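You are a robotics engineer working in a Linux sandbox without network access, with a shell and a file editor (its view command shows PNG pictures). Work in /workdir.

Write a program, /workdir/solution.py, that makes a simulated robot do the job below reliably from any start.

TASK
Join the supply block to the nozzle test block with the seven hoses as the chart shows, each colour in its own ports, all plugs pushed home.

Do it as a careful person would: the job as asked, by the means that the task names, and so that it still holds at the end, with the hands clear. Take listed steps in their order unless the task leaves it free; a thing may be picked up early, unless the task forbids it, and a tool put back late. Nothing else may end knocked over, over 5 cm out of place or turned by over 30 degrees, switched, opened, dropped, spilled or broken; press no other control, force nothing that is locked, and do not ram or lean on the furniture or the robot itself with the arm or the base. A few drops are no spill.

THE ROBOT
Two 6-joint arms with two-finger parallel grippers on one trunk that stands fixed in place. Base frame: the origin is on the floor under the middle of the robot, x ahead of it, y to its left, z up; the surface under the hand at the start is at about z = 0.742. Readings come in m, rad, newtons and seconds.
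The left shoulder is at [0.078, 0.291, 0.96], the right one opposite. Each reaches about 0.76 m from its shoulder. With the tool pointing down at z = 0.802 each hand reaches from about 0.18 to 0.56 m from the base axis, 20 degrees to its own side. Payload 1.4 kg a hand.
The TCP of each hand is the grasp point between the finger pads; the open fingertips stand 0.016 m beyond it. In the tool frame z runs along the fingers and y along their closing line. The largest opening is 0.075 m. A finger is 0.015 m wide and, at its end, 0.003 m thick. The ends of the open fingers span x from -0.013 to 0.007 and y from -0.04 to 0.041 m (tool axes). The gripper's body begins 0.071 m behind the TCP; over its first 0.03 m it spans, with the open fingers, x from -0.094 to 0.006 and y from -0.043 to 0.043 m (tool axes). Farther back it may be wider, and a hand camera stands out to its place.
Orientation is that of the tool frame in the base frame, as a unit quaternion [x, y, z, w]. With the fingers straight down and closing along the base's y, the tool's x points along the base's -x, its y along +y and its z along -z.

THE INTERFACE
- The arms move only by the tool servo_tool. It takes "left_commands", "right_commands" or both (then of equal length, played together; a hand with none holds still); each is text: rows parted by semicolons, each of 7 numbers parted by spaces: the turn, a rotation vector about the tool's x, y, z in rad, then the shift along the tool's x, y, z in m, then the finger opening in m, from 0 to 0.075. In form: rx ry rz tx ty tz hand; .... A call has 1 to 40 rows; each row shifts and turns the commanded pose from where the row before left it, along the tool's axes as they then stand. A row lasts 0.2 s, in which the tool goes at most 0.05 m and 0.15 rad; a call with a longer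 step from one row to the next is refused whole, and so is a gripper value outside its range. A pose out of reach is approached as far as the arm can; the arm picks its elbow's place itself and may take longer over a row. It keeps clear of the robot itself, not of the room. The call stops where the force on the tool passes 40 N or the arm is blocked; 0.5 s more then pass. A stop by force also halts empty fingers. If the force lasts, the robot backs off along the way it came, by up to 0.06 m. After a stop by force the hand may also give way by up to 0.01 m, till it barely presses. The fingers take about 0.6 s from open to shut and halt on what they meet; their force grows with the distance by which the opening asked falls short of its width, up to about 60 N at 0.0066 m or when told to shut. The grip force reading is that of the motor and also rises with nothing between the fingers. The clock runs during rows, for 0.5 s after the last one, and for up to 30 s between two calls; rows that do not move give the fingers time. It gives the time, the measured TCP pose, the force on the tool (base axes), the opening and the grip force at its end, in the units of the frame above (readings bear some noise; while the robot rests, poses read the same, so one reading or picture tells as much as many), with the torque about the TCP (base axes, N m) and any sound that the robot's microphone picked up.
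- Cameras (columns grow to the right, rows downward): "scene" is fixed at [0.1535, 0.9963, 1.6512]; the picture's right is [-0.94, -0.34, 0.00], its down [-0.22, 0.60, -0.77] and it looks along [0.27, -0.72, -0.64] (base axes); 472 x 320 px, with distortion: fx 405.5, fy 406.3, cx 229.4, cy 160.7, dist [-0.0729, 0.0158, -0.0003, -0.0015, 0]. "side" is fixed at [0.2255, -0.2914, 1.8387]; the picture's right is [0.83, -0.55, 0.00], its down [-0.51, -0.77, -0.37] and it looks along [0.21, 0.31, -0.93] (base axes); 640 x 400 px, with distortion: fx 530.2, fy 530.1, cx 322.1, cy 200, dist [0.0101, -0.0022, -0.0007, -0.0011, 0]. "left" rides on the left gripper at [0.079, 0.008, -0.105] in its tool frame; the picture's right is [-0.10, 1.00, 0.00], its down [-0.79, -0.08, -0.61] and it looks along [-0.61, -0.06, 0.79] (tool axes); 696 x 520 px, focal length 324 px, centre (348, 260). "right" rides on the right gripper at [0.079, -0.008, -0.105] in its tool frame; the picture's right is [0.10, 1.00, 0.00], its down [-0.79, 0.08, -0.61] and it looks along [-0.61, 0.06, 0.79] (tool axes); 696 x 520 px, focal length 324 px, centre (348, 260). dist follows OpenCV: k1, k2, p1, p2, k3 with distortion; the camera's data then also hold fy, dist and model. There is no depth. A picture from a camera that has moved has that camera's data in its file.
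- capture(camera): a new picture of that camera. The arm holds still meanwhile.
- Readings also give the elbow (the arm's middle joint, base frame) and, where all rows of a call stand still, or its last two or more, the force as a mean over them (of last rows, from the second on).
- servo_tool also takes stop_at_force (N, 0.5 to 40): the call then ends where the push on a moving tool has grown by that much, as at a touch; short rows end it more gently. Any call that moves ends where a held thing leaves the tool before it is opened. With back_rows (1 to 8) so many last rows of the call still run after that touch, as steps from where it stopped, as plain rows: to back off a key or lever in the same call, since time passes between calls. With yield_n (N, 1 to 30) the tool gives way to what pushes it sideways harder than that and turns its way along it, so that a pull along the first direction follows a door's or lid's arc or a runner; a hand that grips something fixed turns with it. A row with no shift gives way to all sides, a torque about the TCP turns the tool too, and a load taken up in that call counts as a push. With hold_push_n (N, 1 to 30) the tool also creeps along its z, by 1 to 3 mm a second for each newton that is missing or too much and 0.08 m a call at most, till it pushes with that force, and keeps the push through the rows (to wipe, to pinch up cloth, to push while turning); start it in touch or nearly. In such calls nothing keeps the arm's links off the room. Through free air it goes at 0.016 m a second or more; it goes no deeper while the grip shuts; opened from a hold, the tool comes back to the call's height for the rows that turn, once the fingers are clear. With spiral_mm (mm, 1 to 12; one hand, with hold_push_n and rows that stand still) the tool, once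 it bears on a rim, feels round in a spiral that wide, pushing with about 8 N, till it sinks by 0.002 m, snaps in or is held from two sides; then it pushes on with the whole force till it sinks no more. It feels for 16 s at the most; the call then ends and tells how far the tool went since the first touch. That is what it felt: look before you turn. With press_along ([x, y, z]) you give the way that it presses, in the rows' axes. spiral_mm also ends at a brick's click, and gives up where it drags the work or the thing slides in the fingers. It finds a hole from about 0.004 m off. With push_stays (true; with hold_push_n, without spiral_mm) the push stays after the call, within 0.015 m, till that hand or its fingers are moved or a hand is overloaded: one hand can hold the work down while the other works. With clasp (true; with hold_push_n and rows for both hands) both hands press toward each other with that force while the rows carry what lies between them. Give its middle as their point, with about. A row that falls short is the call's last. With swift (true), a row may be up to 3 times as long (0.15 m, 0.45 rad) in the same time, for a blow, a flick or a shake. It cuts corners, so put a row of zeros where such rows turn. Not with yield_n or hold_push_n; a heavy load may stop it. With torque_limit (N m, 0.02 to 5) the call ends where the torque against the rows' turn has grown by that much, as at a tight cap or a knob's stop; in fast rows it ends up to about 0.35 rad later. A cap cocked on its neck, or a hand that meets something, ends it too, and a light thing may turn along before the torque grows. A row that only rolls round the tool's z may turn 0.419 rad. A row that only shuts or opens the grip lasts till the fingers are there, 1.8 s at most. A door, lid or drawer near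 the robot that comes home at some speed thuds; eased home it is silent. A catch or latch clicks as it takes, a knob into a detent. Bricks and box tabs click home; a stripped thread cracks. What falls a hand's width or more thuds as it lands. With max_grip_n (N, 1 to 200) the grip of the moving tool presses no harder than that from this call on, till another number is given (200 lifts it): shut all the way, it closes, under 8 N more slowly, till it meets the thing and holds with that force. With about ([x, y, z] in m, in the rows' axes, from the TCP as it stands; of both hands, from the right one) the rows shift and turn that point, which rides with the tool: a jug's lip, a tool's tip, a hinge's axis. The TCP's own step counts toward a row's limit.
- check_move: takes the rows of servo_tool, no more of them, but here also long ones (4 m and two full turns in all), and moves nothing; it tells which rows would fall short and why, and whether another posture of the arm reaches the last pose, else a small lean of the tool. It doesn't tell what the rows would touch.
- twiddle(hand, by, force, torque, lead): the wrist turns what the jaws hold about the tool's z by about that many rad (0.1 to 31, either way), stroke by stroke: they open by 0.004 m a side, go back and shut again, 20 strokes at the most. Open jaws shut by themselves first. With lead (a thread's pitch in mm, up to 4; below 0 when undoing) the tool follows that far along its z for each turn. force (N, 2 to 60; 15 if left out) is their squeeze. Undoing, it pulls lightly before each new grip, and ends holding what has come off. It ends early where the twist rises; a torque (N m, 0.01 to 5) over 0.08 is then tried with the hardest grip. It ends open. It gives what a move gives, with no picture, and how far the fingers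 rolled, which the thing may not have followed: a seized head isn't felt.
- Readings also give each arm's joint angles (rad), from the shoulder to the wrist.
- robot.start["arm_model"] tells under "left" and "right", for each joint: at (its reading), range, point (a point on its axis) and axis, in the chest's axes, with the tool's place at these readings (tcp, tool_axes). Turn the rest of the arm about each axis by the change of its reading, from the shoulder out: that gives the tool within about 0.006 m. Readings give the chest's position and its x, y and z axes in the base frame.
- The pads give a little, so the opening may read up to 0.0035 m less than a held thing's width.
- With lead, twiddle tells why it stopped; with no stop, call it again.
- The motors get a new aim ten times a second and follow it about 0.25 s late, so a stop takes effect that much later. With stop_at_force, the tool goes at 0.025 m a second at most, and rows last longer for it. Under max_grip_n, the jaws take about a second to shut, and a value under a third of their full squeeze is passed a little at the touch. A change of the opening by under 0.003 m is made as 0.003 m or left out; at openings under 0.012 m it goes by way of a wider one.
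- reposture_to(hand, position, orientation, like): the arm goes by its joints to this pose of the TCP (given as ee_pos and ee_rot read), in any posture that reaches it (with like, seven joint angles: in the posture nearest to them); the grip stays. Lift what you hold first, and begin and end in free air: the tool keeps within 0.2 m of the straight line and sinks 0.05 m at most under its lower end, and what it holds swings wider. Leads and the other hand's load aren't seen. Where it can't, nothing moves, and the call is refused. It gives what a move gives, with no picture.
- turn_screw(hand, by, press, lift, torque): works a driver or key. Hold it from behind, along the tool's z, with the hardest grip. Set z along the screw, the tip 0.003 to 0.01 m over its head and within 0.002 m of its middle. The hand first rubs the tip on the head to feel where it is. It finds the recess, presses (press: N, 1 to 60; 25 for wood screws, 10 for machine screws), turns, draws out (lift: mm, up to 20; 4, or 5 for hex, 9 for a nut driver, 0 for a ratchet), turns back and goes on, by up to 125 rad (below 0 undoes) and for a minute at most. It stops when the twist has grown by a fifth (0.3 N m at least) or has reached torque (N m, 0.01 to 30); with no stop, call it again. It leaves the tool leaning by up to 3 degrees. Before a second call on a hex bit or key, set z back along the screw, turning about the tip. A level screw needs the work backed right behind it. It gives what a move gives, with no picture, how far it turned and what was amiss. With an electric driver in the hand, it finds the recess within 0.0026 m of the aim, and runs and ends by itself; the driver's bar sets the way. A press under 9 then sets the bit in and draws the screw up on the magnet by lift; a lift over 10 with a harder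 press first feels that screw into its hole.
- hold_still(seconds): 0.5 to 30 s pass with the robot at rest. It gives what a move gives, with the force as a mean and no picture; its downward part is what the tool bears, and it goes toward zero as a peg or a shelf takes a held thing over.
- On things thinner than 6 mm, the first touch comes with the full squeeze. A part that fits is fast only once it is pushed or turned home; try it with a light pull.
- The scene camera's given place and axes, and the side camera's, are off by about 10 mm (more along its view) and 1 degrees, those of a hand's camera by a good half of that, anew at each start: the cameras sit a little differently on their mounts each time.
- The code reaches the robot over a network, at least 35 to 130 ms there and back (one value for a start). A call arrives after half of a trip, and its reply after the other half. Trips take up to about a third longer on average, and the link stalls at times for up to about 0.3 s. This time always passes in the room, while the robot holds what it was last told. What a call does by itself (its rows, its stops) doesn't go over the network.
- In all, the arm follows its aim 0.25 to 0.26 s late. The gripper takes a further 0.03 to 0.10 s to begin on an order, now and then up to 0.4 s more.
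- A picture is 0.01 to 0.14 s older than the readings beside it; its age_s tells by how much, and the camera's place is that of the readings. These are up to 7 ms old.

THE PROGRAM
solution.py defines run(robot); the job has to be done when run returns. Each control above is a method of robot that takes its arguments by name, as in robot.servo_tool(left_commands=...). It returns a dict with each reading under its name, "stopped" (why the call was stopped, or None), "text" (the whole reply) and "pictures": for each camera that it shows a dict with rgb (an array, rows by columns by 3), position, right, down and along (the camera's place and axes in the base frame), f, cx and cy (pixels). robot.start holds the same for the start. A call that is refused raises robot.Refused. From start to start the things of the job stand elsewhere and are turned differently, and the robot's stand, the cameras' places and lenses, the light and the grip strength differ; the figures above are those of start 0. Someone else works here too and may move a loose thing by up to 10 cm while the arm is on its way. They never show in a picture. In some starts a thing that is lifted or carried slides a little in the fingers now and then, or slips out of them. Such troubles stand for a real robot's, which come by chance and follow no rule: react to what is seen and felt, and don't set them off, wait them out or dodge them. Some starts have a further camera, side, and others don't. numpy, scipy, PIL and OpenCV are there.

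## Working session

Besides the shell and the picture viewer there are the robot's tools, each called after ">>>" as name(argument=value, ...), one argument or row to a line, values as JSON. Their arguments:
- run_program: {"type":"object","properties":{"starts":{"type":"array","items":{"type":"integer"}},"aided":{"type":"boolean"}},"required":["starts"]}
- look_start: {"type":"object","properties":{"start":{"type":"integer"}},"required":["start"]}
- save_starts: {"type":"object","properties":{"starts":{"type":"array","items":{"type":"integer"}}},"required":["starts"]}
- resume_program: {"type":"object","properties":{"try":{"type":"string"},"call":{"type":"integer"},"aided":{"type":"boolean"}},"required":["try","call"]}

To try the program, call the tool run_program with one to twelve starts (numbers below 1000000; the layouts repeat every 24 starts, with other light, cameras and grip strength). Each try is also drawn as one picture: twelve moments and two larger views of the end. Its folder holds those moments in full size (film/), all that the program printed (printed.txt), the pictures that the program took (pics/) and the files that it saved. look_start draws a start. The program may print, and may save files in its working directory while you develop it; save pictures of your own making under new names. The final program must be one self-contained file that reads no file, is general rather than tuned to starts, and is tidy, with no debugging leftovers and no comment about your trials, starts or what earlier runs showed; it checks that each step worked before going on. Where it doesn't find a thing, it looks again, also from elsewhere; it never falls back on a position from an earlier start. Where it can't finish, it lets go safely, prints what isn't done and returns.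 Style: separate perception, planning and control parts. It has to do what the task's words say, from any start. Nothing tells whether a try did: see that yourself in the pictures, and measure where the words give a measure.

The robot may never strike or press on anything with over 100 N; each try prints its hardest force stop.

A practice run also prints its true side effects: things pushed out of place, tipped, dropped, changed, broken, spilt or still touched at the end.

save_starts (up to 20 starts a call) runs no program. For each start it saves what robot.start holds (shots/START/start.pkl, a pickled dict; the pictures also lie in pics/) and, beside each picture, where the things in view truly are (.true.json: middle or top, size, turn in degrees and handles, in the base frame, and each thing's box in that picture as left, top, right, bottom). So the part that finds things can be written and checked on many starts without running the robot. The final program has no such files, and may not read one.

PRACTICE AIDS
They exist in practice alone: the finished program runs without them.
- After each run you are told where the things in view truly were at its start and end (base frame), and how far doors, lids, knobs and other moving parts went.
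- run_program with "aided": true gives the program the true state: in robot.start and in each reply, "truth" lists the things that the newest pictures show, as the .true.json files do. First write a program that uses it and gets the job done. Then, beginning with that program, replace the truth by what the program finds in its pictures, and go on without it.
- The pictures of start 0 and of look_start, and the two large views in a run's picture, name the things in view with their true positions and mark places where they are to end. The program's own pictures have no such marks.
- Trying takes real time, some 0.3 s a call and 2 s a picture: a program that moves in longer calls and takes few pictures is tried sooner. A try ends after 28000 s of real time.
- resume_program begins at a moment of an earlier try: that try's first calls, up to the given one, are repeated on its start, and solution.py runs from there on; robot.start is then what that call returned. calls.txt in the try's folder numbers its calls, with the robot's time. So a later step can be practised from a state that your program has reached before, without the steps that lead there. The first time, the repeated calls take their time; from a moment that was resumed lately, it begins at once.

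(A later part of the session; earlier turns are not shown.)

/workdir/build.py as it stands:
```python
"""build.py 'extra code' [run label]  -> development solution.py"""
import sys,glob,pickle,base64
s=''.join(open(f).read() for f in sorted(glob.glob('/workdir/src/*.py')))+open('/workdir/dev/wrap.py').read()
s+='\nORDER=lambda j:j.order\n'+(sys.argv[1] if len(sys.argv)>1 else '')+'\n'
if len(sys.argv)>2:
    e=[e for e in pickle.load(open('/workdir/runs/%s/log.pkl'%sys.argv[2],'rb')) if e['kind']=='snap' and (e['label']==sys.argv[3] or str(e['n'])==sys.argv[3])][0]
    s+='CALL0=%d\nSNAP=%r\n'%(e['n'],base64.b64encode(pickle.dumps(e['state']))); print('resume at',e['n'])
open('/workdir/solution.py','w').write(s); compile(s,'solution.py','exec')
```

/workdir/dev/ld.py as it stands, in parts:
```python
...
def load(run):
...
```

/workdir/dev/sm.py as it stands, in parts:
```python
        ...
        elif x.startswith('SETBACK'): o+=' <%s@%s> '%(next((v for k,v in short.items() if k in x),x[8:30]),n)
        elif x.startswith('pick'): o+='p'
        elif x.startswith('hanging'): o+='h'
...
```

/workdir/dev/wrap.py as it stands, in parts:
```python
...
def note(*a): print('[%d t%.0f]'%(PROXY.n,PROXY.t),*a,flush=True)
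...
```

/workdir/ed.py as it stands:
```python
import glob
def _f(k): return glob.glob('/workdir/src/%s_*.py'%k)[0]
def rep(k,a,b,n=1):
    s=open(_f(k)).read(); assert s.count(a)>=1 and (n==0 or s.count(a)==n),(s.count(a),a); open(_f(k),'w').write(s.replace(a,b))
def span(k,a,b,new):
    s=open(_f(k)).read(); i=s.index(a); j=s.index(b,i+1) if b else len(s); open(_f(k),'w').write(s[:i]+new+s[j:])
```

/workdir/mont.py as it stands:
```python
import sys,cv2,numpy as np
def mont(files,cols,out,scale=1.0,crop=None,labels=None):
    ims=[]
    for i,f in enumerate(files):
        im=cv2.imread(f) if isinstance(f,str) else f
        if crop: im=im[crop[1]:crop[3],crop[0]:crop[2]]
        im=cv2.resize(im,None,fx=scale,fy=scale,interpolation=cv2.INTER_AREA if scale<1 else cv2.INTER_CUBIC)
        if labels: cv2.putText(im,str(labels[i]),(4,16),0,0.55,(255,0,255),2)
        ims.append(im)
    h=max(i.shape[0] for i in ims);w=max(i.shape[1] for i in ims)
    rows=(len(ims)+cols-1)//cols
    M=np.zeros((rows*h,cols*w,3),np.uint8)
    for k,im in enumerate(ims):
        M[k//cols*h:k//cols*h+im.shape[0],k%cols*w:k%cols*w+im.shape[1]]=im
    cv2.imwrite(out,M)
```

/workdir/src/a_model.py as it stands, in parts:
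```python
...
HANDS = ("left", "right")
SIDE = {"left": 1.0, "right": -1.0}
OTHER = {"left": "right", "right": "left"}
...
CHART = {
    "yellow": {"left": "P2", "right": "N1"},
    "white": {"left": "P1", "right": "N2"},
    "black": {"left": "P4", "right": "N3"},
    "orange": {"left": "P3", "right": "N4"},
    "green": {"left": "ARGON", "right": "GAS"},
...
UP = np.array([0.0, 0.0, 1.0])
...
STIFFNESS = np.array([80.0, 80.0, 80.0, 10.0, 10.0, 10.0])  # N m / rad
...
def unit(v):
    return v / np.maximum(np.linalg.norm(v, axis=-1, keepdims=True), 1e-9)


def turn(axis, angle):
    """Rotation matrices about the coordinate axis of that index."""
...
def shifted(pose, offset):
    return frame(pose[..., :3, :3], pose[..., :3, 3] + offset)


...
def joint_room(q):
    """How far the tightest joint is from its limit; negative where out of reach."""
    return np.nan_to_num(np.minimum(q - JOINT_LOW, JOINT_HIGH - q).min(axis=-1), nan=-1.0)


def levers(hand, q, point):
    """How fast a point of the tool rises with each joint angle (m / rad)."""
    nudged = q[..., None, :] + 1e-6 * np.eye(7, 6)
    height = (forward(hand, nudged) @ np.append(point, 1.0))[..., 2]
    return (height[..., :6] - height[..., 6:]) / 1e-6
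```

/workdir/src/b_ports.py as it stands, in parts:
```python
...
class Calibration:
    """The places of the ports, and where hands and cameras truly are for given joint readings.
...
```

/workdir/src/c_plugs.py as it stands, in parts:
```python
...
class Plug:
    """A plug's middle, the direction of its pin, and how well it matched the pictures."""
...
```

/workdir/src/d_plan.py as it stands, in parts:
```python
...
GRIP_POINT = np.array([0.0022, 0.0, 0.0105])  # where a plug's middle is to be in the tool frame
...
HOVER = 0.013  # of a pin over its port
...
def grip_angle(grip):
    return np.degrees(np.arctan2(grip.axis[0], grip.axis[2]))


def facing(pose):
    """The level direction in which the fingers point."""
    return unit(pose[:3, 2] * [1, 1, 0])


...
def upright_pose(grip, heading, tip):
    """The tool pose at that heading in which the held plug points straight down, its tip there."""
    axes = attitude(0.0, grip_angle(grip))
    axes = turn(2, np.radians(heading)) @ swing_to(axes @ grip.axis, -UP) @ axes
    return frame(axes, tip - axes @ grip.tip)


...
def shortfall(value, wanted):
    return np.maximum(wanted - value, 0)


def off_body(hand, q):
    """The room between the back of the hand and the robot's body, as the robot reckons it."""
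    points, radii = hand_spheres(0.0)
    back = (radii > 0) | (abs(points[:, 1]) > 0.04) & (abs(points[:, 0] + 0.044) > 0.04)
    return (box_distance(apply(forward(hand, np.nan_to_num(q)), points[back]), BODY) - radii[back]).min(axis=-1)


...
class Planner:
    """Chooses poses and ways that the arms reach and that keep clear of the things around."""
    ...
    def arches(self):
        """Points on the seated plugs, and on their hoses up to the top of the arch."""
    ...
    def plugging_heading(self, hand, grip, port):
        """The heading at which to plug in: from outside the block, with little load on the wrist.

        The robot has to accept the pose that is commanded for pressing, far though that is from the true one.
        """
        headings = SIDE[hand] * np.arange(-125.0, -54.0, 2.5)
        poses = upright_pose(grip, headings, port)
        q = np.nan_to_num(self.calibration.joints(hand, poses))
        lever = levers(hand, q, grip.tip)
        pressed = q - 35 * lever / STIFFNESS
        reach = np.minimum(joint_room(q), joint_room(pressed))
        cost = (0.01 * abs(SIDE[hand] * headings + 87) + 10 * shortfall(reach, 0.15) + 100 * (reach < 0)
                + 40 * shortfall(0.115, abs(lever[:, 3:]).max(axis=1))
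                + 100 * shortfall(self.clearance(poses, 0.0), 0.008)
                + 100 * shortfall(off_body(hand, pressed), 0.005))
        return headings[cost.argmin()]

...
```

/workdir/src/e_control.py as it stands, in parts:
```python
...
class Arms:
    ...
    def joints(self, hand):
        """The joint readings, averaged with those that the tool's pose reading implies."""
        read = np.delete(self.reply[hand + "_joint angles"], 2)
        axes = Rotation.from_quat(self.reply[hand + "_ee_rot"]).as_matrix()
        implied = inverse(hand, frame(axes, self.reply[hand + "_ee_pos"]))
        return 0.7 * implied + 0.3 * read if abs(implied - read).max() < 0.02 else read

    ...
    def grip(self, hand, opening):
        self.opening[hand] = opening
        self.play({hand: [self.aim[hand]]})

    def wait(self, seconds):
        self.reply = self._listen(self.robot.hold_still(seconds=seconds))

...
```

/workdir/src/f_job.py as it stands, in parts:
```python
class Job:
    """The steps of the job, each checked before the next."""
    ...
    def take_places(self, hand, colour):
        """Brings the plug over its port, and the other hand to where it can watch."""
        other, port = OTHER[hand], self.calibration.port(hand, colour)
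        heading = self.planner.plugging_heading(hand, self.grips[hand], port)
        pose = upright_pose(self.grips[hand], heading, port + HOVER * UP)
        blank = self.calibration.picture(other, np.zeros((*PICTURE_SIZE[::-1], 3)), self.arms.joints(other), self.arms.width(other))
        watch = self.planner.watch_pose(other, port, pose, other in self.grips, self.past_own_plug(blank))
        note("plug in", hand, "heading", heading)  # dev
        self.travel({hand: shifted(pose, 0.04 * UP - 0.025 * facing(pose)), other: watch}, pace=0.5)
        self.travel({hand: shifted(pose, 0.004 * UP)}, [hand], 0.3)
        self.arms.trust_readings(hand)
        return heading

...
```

```bash
cd /workdir; cat dev/lg.sh dev/tz.py; bash dev/lg.sh 035_98 100 160 '' 220 | head -50; python3 - <<'E'
import pickle,glob
from collections import Counter
for d in sorted(glob.glob('/workdir/runs/03[345]*')):
    L=pickle.load(open(d+'/log.pkl','rb'))
    tr=[e['r']['truth'] for e in L if 'r' in e and e['r'].get('truth')]
    last={}
    for T in tr[-8:]:
        for t in T:
            if 'plug' in t['name']: last[(t['name'],round(t['centre'][0],2),round(t['centre'][1],1))]=t
    print(d[-12:],[(t['name'][:3],t['centre'][2],t.get('tilt')) for t in last.values() if t['centre'][2]!=0.787 or abs(t.get('tilt',0)-90)>1 and abs(t.get('tilt',0))>1])
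print(list(last.values())[0])
E
```

```text
#!/bin/bash
# lg.sh run from to [pattern]
awk -v a=$2 -v b=$3 '{n=substr($1,2)+0; if(n>=a&&n<=b)print}' /workdir/runs/${1/_/_start}/out.txt | grep -E "${4:-.}" | sed -E 's/ +/ /g; s/\[ /[/g; s/ t[0-9]+\]/]/' | cut -c1-${5:-140}
"""tz.py run : changes of true z of plugs near ports"""
import pickle,sys,glob,numpy as np
for d in sorted(glob.glob('/workdir/runs/'+sys.argv[1].replace('_','_start'))):
    L=pickle.load(open(d+'/log.pkl','rb')); last={}; o=[]
    for e in L:
        for t in e.get('r',{}).get('truth',[]) or []:
            if t['name'].endswith('plug') and .783<t['centre'][2]<.80:
                k=(t['name'].split()[0],round(t['centre'][1]/.03)); z=round(t['centre'][2]*1000)
                if k in last and last[k]!=z: o.append('%d:%s y%.3f %d'%(e['n'],k[0][:3],t['centre'][1],z))
                if z==787 or k in last: last[k]=z
    print(d[-11:],o[:12])
[101] near blue 0.80 angle 64 short -5.2 [4. 2.6 -3.8] [0.01 -0.03 -1. ] T[345 40 952] tilt 1 d[1.9 -1.1 -2.4]
[104] held blue 0.69 w 0.0130 angle 63 [0.6 -0.1 11.1] T[345 40 952] tilt 1 d[2.3 -2. -2.1]
[104] gaps [0.009 0.0017 0.0294]
[113] hanging blue 0.65 off [51.3 48.8 24.8] [0.29 0.16 -0.94] [1, 1] T[400 5 987] tilt 19 d[1.3 -1.2 -2.2]
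[115] near blue 0.80 angle 54 short 12.9 [-4.7 -4. 12.5] [0.27 0.15 -0.95] T[398 22 985] tilt 21 d[2.5 -3. -2.8]
[117] near blue 0.82 angle 60 short -6.1 [2.3 -0. -5.7] [0.26 0.15 -0.95] T[402 9 986] tilt 18 d[1. -1.5 -4. ]
[119] roots 0.0333
[122] near blue 0.80 angle 64 short -0.5 [-0.3 1.3 -0.6] [0.27 0.18 -0.95] T[401 7 986] tilt 19 d[0.5 -0.1 -2.7]
[125] held blue 0.71 w 0.0130 angle 63 [1.6 0.4 11.3] T[401 8 986] tilt 18 d[0.1 0.4 -2.7]
[125] ===== held blue
[125] watch cost 1.09 0.08 -0.09 0.06 90.0 38
[125] plug in left heading -107.5
[129] port blue 0.64 marks [4, 9] tip [-2.8 1.7 12.1] lean [-0.1 1.7] grip 64.6 [1. -0.1 10.5] T[321 -91 808] tilt 2 d[1.1 -2. -0.9]
[129] nudge [0. 0. 0.] aim 64.5 0 0
[133] port blue 0.55 marks [0, 9] tip [-0.7 1.6 -4.5] lean [-0.6 1.4] grip 65.1 [0.7 -0.2 10.5] T[324 -93 795] tilt 1 d[0.4 0. -4.5]
[134] !! {'heard': 'snap'}
[134] stroke [-2.8, -2.0, 1.4] T[324 -93 787] tilt 1 d[0.4 0. 3.5]
[137] watch cost 1.11 -0.04 0.09 0.1 -40.0 38
[137] plug in right heading 85.0
[137] SETBACK a pose is out of reach
[137] ===== setback
[139] ===== held blue
[139] watch cost 1.11 -0.04 0.09 0.1 -40.0 38
[139] plug in right heading 85.0
[139] SETBACK a pose is out of reach
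[139] ===== setback
[141] ===== held blue
[141] watch cost 1.11 -0.04 0.09 0.1 -40.0 38
[141] plug in right heading 85.0
[141] SETBACK a pose is out of reach
[141] ===== setback
[146] put down
[154] held blue 0.57 w 0.0130 angle 54 [2.4 0. 9.1] T[324 -93 787] tilt 1 d[0.6 -0.7 -3.3]
[155] !! {'heard': 'pop'}
[155] unplugged [-0.0007 0.0016 0.0626] 0.013
[160] hanging blue 0.64 off [35.8 54. 39. ] [0.09 0.29 -0.95] [1, 1] T[384 9 1001] tilt 17 d[1.8 -0. -2. ]
033_start111 [('whi', 0.787, 2), ('yel', 0.787, 2), ('bla', 0.787, 3)]
/033_start60 [('ora', 0.787, 3)]
/033_start61 [('yel', 0.787, 2)]
/033_start62 []
/033_start64 [('whi', 0.787, 3), ('yel', 0.787, 2), ('bla', 0.787, 2)]
/033_start65 [('bla', 0.787, 2), ('blu', 0.787, 2)]
/033_start66 [('yel', 0.787, 2), ('bla', 0.787, 2), ('blu', 0.787, 2)]
/033_start67 [('bla', 0.978, 24), ('bla', 1.114, 18), ('bla', 0.994, 30)]
/033_start68 [('ora', 0.787, 2), ('bla', 0.787, 3)]
/033_start69 [('yel', 0.787, 2), ('bla', 0.787, 2), ('bla', 0.787, 2)]
/033_start70 []
/033_start71 [('yel', 0.787, 3), ('bla', 0.787, 3)]
/034_start72 [('yel', 0.787, 3), ('yel', 0.787, 2), ('ora', 0.787, 2), ('bla', 0.787, 2)]
/034_start74 [('yel', 0.787, 2), ('ora', 0.787, 2), ('blu', 0.788, 4)]
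/034_start75 [('whi', 0.787, 2), ('ora', 0.787, 2), ('blu', 0.787, 5)]
/034_start76 [('whi', 0.787, 2)]
/034_start77 [('whi', 0.787, 2), ('yel', 0.787, 2), ('bla', 0.787, 2), ('blu', 0.787, 2)]
/034_start78 [('whi', 0.787, 2), ('yel', 0.787, 2)]
/034_start79 [('yel', 0.787, 2), ('bla', 0.787, 2)]
/034_start80 [('yel', 0.787, 2), ('bla', 0.787, 2), ('blu', 0.787, 2)]
/034_start81 [('whi', 0.787, 2), ('bla', 0.787, 2), ('bla', 0.787, 3)]
/034_start82 [('bla', 0.787, 2)]
/034_start83 [('whi', 0.747, 90), ('whi', 0.747, 90), ('yel', 0.747, 90), ('yel', 0.747, 90), ('ora', 0.747, 90), ('ora', 0.747, 90), ('bla', 0.747, 90), ('bla', 0.747, 90), ('blu', 0.747, 90), ('blu', 0.747, 90)]
/034_start91 [('yel', 0.787, 3), ('bla', 0.787, 3), ('blu', 0.787, 5)]
035_start107 [('yel', 0.787, 2), ('yel', 0.787, 2), ('bla', 0.787, 2), ('bla', 0.787, 2)]
035_start115 [('yel', 0.787, 2), ('bla', 0.788, 3)]
/035_start73 [('whi', 0.787, 2), ('yel', 0.787, 2), ('blu', 0.787, 2)]
/035_start84 [('whi', 0.787, 2), ('blu', 0.787, 2), ('blu', 0.787, 2)]
/035_start85 [('yel', 0.788, 4), ('bla', 0.787, 2)]
/035_start86 [('bla', 0.787, 4)]
/035_start88 [('whi', 0.787, 2), ('yel', 0.787, 2), ('bla', 0.787, 2)]
/035_start89 [('yel', 0.787, 2), ('bla', 0.787, 3)]
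/035_start90 [('yel', 0.787, 3), ('ora', 0.787, 2), ('bla', 0.787, 2)]
/035_start92 [('whi', 0.787, 2)]
/035_start98 []
/035_start99 []
{'name': 'white hose plug', 'centre': [0.568, 0.057, 0.787], 'size': [0.014, 0.014, 0.042], 'yaw': -10.0, 'tilt': 1, 'foot_top_z': [0.765, 0.808]}
```

```bash
cd /workdir; cat dev/last.py dev/fv.py; python3 dev/last.py 0.8 2 4 035_85 && cp v/a.png v/b.png; bash dev/lg.sh 035_85 57 150 'port|stroke|plug in|held|=====' 170 | head -30
```

```text
"""last.py scale cols k run... : k-th last picture of each run"""
from ld import *
fs=[load(r.replace('_','_start'))[1][-int(sys.argv[3])]['file'] for r in sys.argv[4:]]
mont([cv2.imread(f)[::-1,::-1][200:].copy() for f in fs],int(sys.argv[2]),'/workdir/v/a.png',float(sys.argv[1]),labels=sys.argv[4:])
"""fv.py scale cols run:n,n,... : pictures captured by these calls, turned upright"""
from ld import *
ims=[];lab=[]
for a in sys.argv[3:]:
    run,ns=a.split(':'); L,caps,_=load(run.replace('_','_start'))
    for n in ns.split(','):
        e=min(caps,key=lambda e:abs(e['n']-int(n))); ims.append(cv2.imread(e['file'])[::-1,::-1][100:].copy()); lab.append('%s %s %s'%(run,e['n'],e['hand']))
mont(ims,int(sys.argv[2]),'/workdir/v/a.png',float(sys.argv[1]),labels=lab)
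[57] ===== hose yellow
[66] held yellow 0.58 w 0.0130 angle 57 [-2.5 -0.5 19. ] T[290 187 748] tilt 90 d[5.9 0.3 -6.4]
[77] held yellow 0.71 w 0.0130 angle 55 [1.3 0.3 12.7] T[342 -40 966] tilt 8 d[5.5 4.3 -2.4]
[77] ===== held yellow
[77] plug in left heading -87.5
[81] port yellow 0.61 marks [13, 6] tip [1.6 10.3 18.2] lean [-0.4 1.5] grip 58.1 [1. 0. 12.3] T[483 17 815] tilt 1 d[7.4 0.5 -1.8]
[85] port yellow 0.62 marks [3, 6] tip [1.6 -0.4 -1.2] lean [0.6 1. ] grip 58.9 [0.6 -0.4 12.9] T[483 6 795] tilt 1 d[7. 0.9 -1.2]
[86] stroke [0.5, -0.9, 1.5] T[482 7 787] tilt 1 d[8. -0.1 6.8]
[89] plug in right heading 82.5
[93] port yellow 0.60 marks [9, 7] tip [-1.9 -3.6 14.2] lean [-0.3 -1. ] grip 55.5 [3.2 0.1 10. ] T[516 -121 811] tilt 0 d[6.9 1.4 -1.8]
[97] port yellow 0.60 marks [4, 6] tip [-0.1 0.9 -2.8] lean [-0.1 0.9] grip 54.5 [3. 0.2 10.4] T[518 -118 794] tilt 1 d[6.5 2.1 -1.8]
[98] stroke [1.8, 0.0, 2.1] T[518 -117 787] tilt 0 d[6.5 1.1 5.2]
[101] ===== hose white
[110] held white 0.55 w 0.0130 angle 57 [1.2 -0.1 13.3] T[262 225 747] tilt 90 d[6.6 1.2 1.8]
[121] held white 0.43 w 0.0128 angle 55 [0.8 0.1 12.2] T[342 -45 963] tilt 8 d[6.1 2. -2.3]
[121] ===== held white
[121] plug in left heading -87.5
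[125] port white 0.44 marks [9, 4] tip [-0.4 2.9 15.3] lean [-0.4 1.4] grip 57.8 [1. -0.4 13.7] T[518 10 812] tilt 1 d[6.4 -0. -1.7]
[129] port white 0.41 marks [3, 4] tip [-0.5 -0.7 -2.5] lean [-0.3 0.1] grip 57.7 [0.9 -0.4 13.7] T[518 7 794] tilt 1 d[6.2 -0.1 -1.5]
[130] stroke [-2.3, -0.6, 0.6] T[518 7 787] tilt 1 d[6.2 -0.1 5.5]
[133] plug in right heading 82.5
[137] port white 0.46 marks [10, 6] tip [-0.1 -2.8 14.5] lean [-0.1 -0.3] grip 55.1 [1.3 0.2 11.8] T[482 -120 812] tilt 2 d[6.6 1. -2.5]
[141] port white 0.47 marks [4, 6] tip [-0. 0.3 -2. ] lean [0.5 1.1] grip 53.8 [0.4 0.3 11.7] T[482 -118 794] tilt 2 d[6.4 1.6 -1. ]
[142] stroke [5.6, 2.1, -0.4] T[482 -117 787] tilt 1 d[6.4 0.6 6. ]
[145] ===== hose black
```

View /workdir/v/b.png

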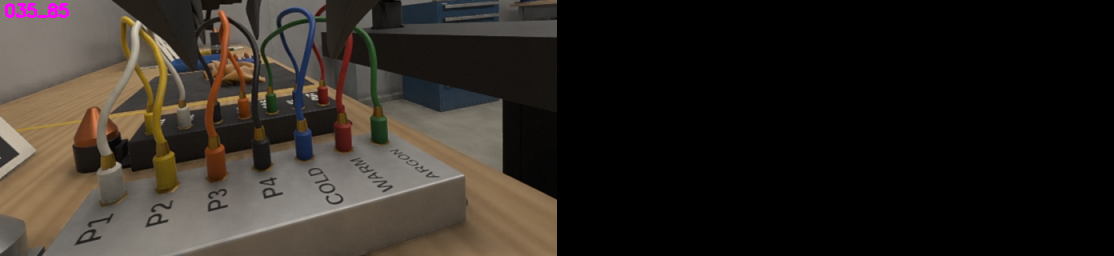

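```bash
cd /workdir; cat > dev/tt.py <<'E'
"""tt.py run : when seated plugs first lean by 3+ degrees"""
import pickle,sys,glob,numpy as np,re
for d in sorted(glob.glob('/workdir/runs/'+sys.argv[1].replace('_','_start'))):
    L=pickle.load(open(d+'/log.pkl','rb')); hist={}
    notes=[(int(m[1]),m[2]) for l in open(d+'/out.txt') if (m:=re.match(r'\[(\d+) t\d+\] (===== hose \w+|plug in \w+|stroke)',l))]
    for e in L:
        for t in e.get('r',{}).get('truth',[]) or []:
            if t['name'].endswith('plug') and .786<t['centre'][2]<.789:
                k=(t['name'].split()[0],round(t['centre'][0],2),round(t['centre'][1]/.06)); h=hist.setdefault(k,[])
                if not h or h[-1][1]!=t.get('tilt',0): h.append((e['n'],t.get('tilt',0)))
    for k,h in hist.items():
        if max(x[1] for x in h)>=3:
            n=next(x[0] for x in h if x[1]>=3)
            print(d.split('/')[-1],k,' '.join('%d:%d'%x for x in h[:12]),[(a-n,b[-10:]) for a,b in notes if a<=n][-1],[b[11:] for a,b in notes if a<=n and '==' in b][-1])
E
python3 dev/tt.py '03[45]*' | cut -c1-220; python3 dev/fv.py 0.7 3 035_85:85,88,93,97,92,96
```

```text
034_start72 ('yellow', 0.3, 4) 67:90 (-10, 'ose yellow') yellow
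034_start72 ('yellow', 0.53, 1) 90:1 92:3 (-2, 'stroke') yellow
034_start72 ('black', 0.46, 1) 198:0 200:1 201:2 250:1 254:3 256:4 257:3 268:2 (0, 'stroke') orange
034_start74 ('blue', 0.29, -4) 133:1 427:4 (-4, 'stroke') red
034_start74 ('yellow', 0.43, -2) 164:1 166:3 179:2 (-2, 'stroke') yellow
034_start75 ('black', 0.32, 2) 190:90 (-26, 'hose black') black
034_start75 ('blue', 0.42, 1) 381:1 382:2 383:1 416:4 419:5 426:6 427:5 (-1, 'ug in left') red
034_start75 ('blue', 0.43, 1) 425:6 (-2, 'stroke') red
034_start77 ('yellow', 0.53, 0) 141:2 143:3 145:2 (-2, 'stroke') yellow
034_start78 ('yellow', 0.48, 2) 85:1 87:3 89:2 (-2, 'stroke') yellow
034_start78 ('orange', 0.45, 2) 254:3 255:2 257:1 (0, 'stroke') orange
034_start79 ('yellow', 0.48, -1) 92:1 94:3 96:2 (-2, 'stroke') yellow
034_start79 ('black', 0.41, -1) 186:1 188:3 190:2 (-2, 'stroke') black
034_start80 ('yellow', 0.53, 2) 95:1 97:2 98:3 99:2 (0, 'g in right') yellow
034_start81 ('yellow', 0.29, 3) 67:89 (-10, 'ose yellow') yellow
034_start81 ('black', 0.46, 0) 195:1 197:3 199:2 (-2, 'stroke') black
034_start81 ('black', 0.5, -2) 206:2 207:4 208:3 (-1, 'stroke') black
034_start82 ('black', 0.41, 1) 176:2 178:3 187:2 (-2, 'stroke') black
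034_start91 ('yellow', 0.48, 1) 90:0 91:1 92:3 93:4 97:3 (-2, 'stroke') yellow
034_start91 ('black', 0.41, 1) 223:1 225:4 227:3 (-2, 'stroke') black
034_start91 ('blue', 0.38, 1) 389:4 398:6 399:5 (-1, 'ug in left') red
035_start107 ('yellow', 0.43, 2) 91:2 95:4 96:3 103:2 (-1, 'g in right') yellow
035_start107 ('black', 0.36, 2) 179:2 180:1 181:3 183:4 188:3 195:2 (-2, 'stroke') black
035_start115 ('yellow', 0.48, 1) 91:1 93:3 95:4 99:3 103:2 (-2, 'stroke') yellow
035_start115 ('black', 0.41, 1) 205:1 207:4 257:3 (-2, 'stroke') black
035_start73 ('yellow', 0.37, 4) 67:91 (-10, 'ose yellow') yellow
035_start73 ('yellow', 0.53, 1) 86:1 89:2 90:3 98:2 (-1, 'g in right') yellow
035_start73 ('blue', 0.39, -3) 317:90 (-10, ' hose blue') blue
035_start84 ('yellow', 0.32, 3) 67:92 (-10, 'ose yellow') yellow
035_start84 ('blue', 0.39, -2) 367:2 368:3 395:2 (-1, 'stroke') blue
035_start85 ('yellow', 0.48, 0) 86:1 90:4 (-1, 'g in right') yellow
035_start85 ('blue', 0.39, -5) 331:91 (-10, ' hose blue') blue
035_start86 ('black', 0.46, 0) 202:1 204:3 218:4 (-2, 'stroke') black
035_start88 ('black', 0.46, -1) 186:2 188:3 198:2 202:1 (-2, 'stroke') black
035_start89 ('black', 0.41, -1) 209:1 211:4 213:3 (-2, 'stroke') black
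035_start90 ('yellow', 0.53, 0) 86:1 88:2 90:4 94:3 (-1, 'g in right') yellow
035_start90 ('black', 0.46, 0) 178:1 180:3 191:2 (-2, 'stroke') black
035_start90 ('blue', 0.4, -3) 313:91 (-10, ' hose blue') blue
```

View /workdir/v/a.png

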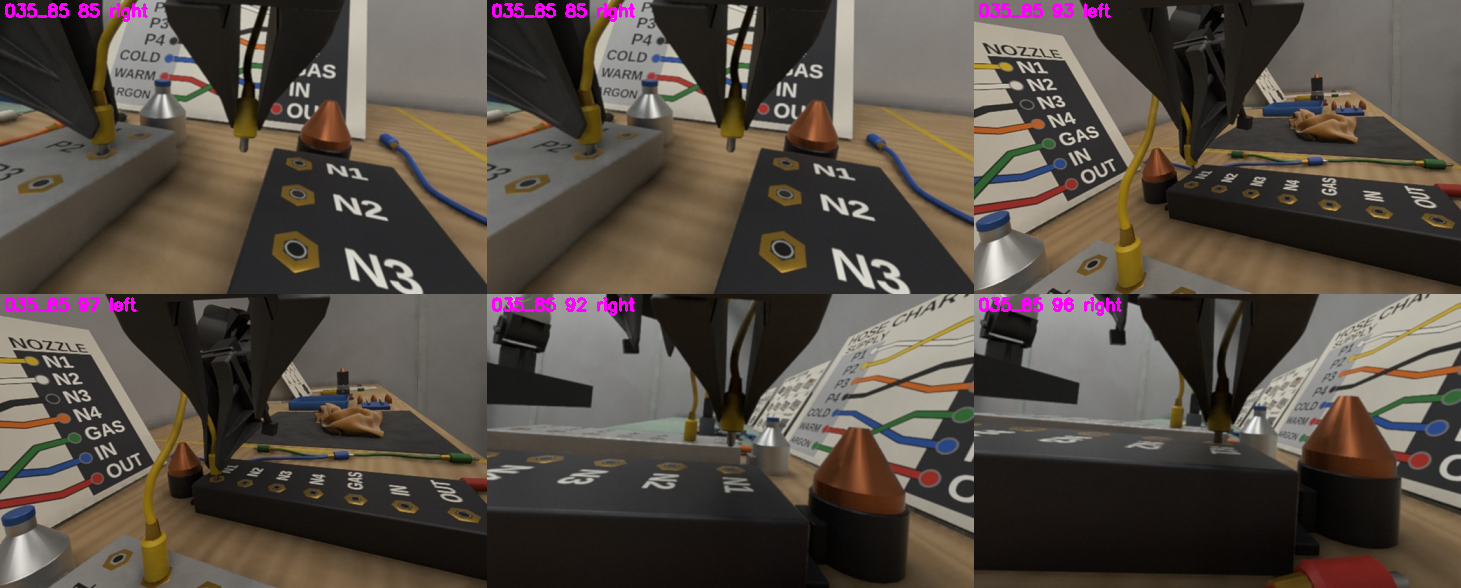

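```bash
cd /workdir; export OMP_NUM_THREADS=1; cat dev/ld.py; cat > dev/r1.py <<'E'
from ld import *
L=pickle.load(open('/workdir/runs/035_start98/log.pkl','rb'))
st=[e for e in L if e['kind']=='snap' and e['n']==137][0]['state']
cal=Calibration.__new__(Calibration); cal.__dict__.update(st['cal']); P=Planner(cal,st['rest']['seated'])
g=Plug(**st['grips']['right']); print(grip_angle(g),g.centre)
port=cal.port('right','blue'); h=P.plugging_heading('right',g,port); pose=upright_pose(g,h,port+HOVER*UP)
for off in (-HOVER*UP,0*UP,0.04*UP,0.04*UP-0.025*facing(pose),0.02*UP-0.025*facing(pose)):
    q=cal.joints('right',shifted(pose,off)); print(off.round(3),q.round(2),joint_room(q).round(3),off_body('right',q).round(3))
for h in range(55,126,10):
    pose=upright_pose(g,h,port+HOVER*UP); q=cal.joints('right',shifted(pose,0.04*UP-0.025*facing(pose)));  q0=cal.joints('right',pose); print(h,q.round(2),joint_room(q).round(3),joint_room(q0).round(3),off_body('right',q0).round(3))
E
python3 dev/r1.py
```

```text
import pickle,glob,cv2,numpy as np,json,os,sys
sys.path.insert(0,'/workdir')
np.set_printoptions(precision=4,suppress=True,linewidth=170)
from mont import mont
for _f in sorted(glob.glob('/workdir/src/*.py')): exec(compile(open(_f).read(),_f,'exec'),globals())
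def load(run):
    d='/workdir/runs/'+run
    L=pickle.load(open(d+'/log.pkl','rb'))
    caps=[e for e in L if e['kind']=='capture']
    fs=[f for f in sorted(glob.glob(d+'/pics/*.png'),key=lambda f:int(os.path.basename(f).split('_')[0])) if not os.path.basename(f).startswith('000')]
    fs=fs[len(fs)-len(caps):]
    for e,f in zip(caps,fs): e['file']=f
    cal=None
    for e in L:
        if e['kind']=='cal':
            cal=Calibration.__new__(Calibration); cal.__dict__.update(e['state'])
    return L,caps,cal
def rgb(e): return np.ascontiguousarray(cv2.imread(e['file'])[...,::-1])
def crop(p,x,label='',size=150,span=.032):
    c=p.local(x.centre); a=x.axis@p.camera[:3,:3]; n=unit(np.cross(a,c)); w=np.cross(n,a); w*=-np.sign((w@c)*(a@c))
    uv=pixels(c+OUTLINE@np.array([a,n,w])); m=pixels(c); r=span*FOCAL/c[2]; k=size/(2*r)
    M=np.array([[k,0,size/2-k*m[0]],[0,k,size/2-k*m[1]]])
    im=cv2.warpAffine(np.ascontiguousarray(p.rgb[...,::-1]),M,(size,size),flags=cv2.INTER_CUBIC)
    for u in (uv-m)*k+size/2: cv2.circle(im,tuple((u*8).astype(int).tolist()),5,(255,0,255),-1,cv2.LINE_AA,3)
    cv2.putText(im,label,(2,12),0,.42,(0,255,255),1); return im
63.03538626151534 [0.0016 0.0004 0.0113]
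[-0.    -0.    -0.013] [-0.24  0.42  2.43  0.63  0.48 -1.89] 0.165 0.078
[0. 0. 0.] [-0.24  0.37  2.42  0.69  0.48 -1.89] 0.166 0.078
[0.   0.   0.04] [-0.24  0.22  2.38  0.87  0.48 -1.89] 0.166 0.083
[-0.002 -0.025  0.04 ] [-0.34  0.29  2.31  1.05  0.52 -2.09] -0.032 0.081
[-0.002 -0.025  0.02 ] [-0.34  0.35  2.34  0.96  0.52 -2.09] -0.033 0.077
55 [-0.33 -0.29  2.9   0.09  0.53 -1.02] 0.159 0.065 0.029
65 [-0.36 -0.08  2.7   0.43  0.47 -1.41] 0.355 0.237 0.048
75 [-0.36  0.12  2.5   0.77  0.47 -1.79] 0.269 0.425 0.062
85 [-0.34  0.29  2.31  1.05  0.52 -2.09] -0.032 0.166 0.078
95 [-0.3   0.43  2.15  1.27  0.59 -2.32] -0.256 -0.119 0.093
105 [-0.26  0.54  2.    1.44  0.67 -2.48] -0.423 -0.329 0.107
115 [-0.21  0.63  1.86  1.58  0.76 -2.61] -0.55 -0.485 0.123
125 [-0.15  0.72  1.72  1.7   0.85 -2.71] -0.652 -0.606 0.138
```

```bash
cd /workdir; export OMP_NUM_THREADS=1; python3 - <<'E'
from ed import *
rep('d','''    return unit(pose[:3, 2] * [1, 1, 0])
''','''    return unit(pose[..., :3, 2] * [1, 1, 0])


def run_up(pose):
    """Where a held plug comes from on its way to hover over a port: from outside the hoses' arches."""
    return shifted(pose, 0.04 * UP - 0.025 * facing(pose))
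''')
rep('d','''        reach = np.minimum(joint_room(q), joint_room(pressed))
        cost = (0.01 * abs(SIDE[hand] * headings + 87) + 10 * shortfall(reach, 0.15) + 100 * (reach < 0)
''','''        reach = joint_room(np.array([q, pressed, self.calibration.joints(hand, run_up(poses))])).min(axis=0)
        cost = (0.01 * abs(SIDE[hand] * headings + 87) + 10 * shortfall(reach, 0.15) + 100 * (reach < 0)
''')
rep('f','shifted(pose, 0.04 * UP - 0.025 * facing(pose)), other','run_up(pose), other')
E
cat > dev/r2.py <<'E'
from ld import *
C=pickle.load(open('/workdir/dev/cal025.pkl','rb'))
for s in (26,35,43,46,47,32,40):
    cal=Calibration.__new__(Calibration); cal.__dict__.update(C[s]); P=Planner(cal,{})
    for ga in (48,55,65):
        o=''
        for hand in HANDS:
            for c in CHART:
                g=Plug(GRIP_POINT,turn(1,np.radians(ga))@UP); port=cal.port(hand,c); h=P.plugging_heading(hand,g,port); pose=upright_pose(g,h,port+HOVER*UP)
                q=cal.joints(hand,shifted(pose,-HOVER*UP)); lv=levers(hand,q,g.tip)
                r=min(joint_room(x) for x in (q,q-33*lv/STIFFNESS,cal.joints(hand,run_up(pose))))
                o+=' %d%s'%(abs(h),'' if r>.1 else '(%.2f)'%r)
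            o+=' |'
        print(s,ga,o)
E
python3 dev/r2.py
```

```text
26 48  92 90 97 95 122 100 102 | 87 87 87 87 87 87 87 |
26 55  97 92 102 100 117 105 107 | 72 72 90 90 87 85 82 |
26 65  100 97 105 102 115 107 112 | 62 62 62 60 62 70 75(0.06) |
35 48  87 87 87 87 112 87 97 | 87 87 87 87 87 97 117 |
35 55  87 87 87 87 107 87 97 | 87 87 87 90 92 100 112 |
35 65  85 82 85 85 102 87 92 | 87 87 90 92 95 97 107 |
43 48  87 87 87 87 87 87 87 | 87 87 87 87 87 87 87 |
43 55  87 87 87 87 90 87 87 | 87 87 87 87 87 87 87 |
43 65  87 87 87 87 90 87 87 | 82 82 82 85 85 87 87 |
46 48  87 87 87 87 90 87 87 | 87 87 87 87 87 87 87 |
46 55  87 87 87 87 95 90 92 | 82 82 82 82 82 82 85 |
46 65  90 87 92 90 100 95 97 | 72 72 72 72 72 72 75 |
47 48  87 87 87 87 90 87 87 | 87 87 87 87 87 87 87 |
47 55  87 87 87 87 92 87 87 | 87 87 87 87 87 87 87 |
47 65  87 85 87 87 90 87 87 | 85 85 87 87 87 87 87 |
32 48  87 87 87 87 87 87 87 | 87 87 87 87 87 87 87 |
32 55  87 87 87 87 87 87 87 | 87 87 87 87 87 87 90 |
32 65  80 80 82 82 85 82 82 | 87 87 87 87 90 90 92 |
40 48  87 87 87 87 90 87 87 | 87 87 87 87 87 87 87 |
40 55  87 87 87 87 95 90 92 | 82 82 82 82 82 82 82 |
40 65  90 87 92 90 97 95 95 | 72 72 72 72 72 70 70 |
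```

```bash
cd /workdir; export OMP_NUM_THREADS=1; cat > dev/drops.txt <<'E'
TMAX=2200
_PLAN={}
def _plan(j):
    if not _PLAN:
        r=np.random.default_rng(int(1e4*sum(map(abs,PROXY.start['left_ee_pos']+PROXY.start['right_ee_pos']))))
        cs=r.permutation(list(CHART))[:3]; _PLAN.update({str(cs[0]):'hoist',str(cs[1]):str(r.choice(['hoist','both','half'])),str(cs[2]):str(r.choice(['offer','offer','half'])),'x':0}); note('PLAN',_PLAN)
    return _PLAN
def _drop(j,hand,colour):
    note('FORCED DROP',colour,_PLAN.pop(colour)); j.arms.grip(hand,0.05); j.arms.wait(1); j.arms.grip(hand,0.0)
_pu,_fh,_pi=Job.pick_up,Job.find_hanging,Job.plug_in
def _pu2(j,colour):
    _pu(j,colour)
    if _plan(j).get(colour)=='hoist': _drop(j,list(j.grips)[0],colour)
def _fh2(j,hand,colour):
    p=_fh(j,hand,colour)
    if _plan(j).get(colour)=='offer': _drop(j,OTHER[hand],colour)
    return p
def _pi2(j,hand,colour):
    if _plan(j).get(colour)==('both' if hand=='left' else 'half'): _drop(j,hand,colour)
    _pi(j,hand,colour)
Job.pick_up,Job.find_hanging,Job.plug_in=_pu2,_fh2,_pi2
E
python3 build.py "$(cat dev/drops.txt)"; sed -i "s/        elif x.startswith('pick'): o+='p'/        elif x.startswith('pick'): o+='p'\n        elif x.startswith('FORCED'): o+=' DROP-%s '%x.split()[-1]/" dev/sm.py; python3 - <<'E'
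import pickle
L=pickle.load(open('/workdir/runs/035_start98/log.pkl','rb')); print(type(L[0]['r']['left_ee_pos']))
E
df -h /workdir | tail -1
```

```text
<class 'list'>
/dev/vda        252G  7.1G   75G   9% /
```

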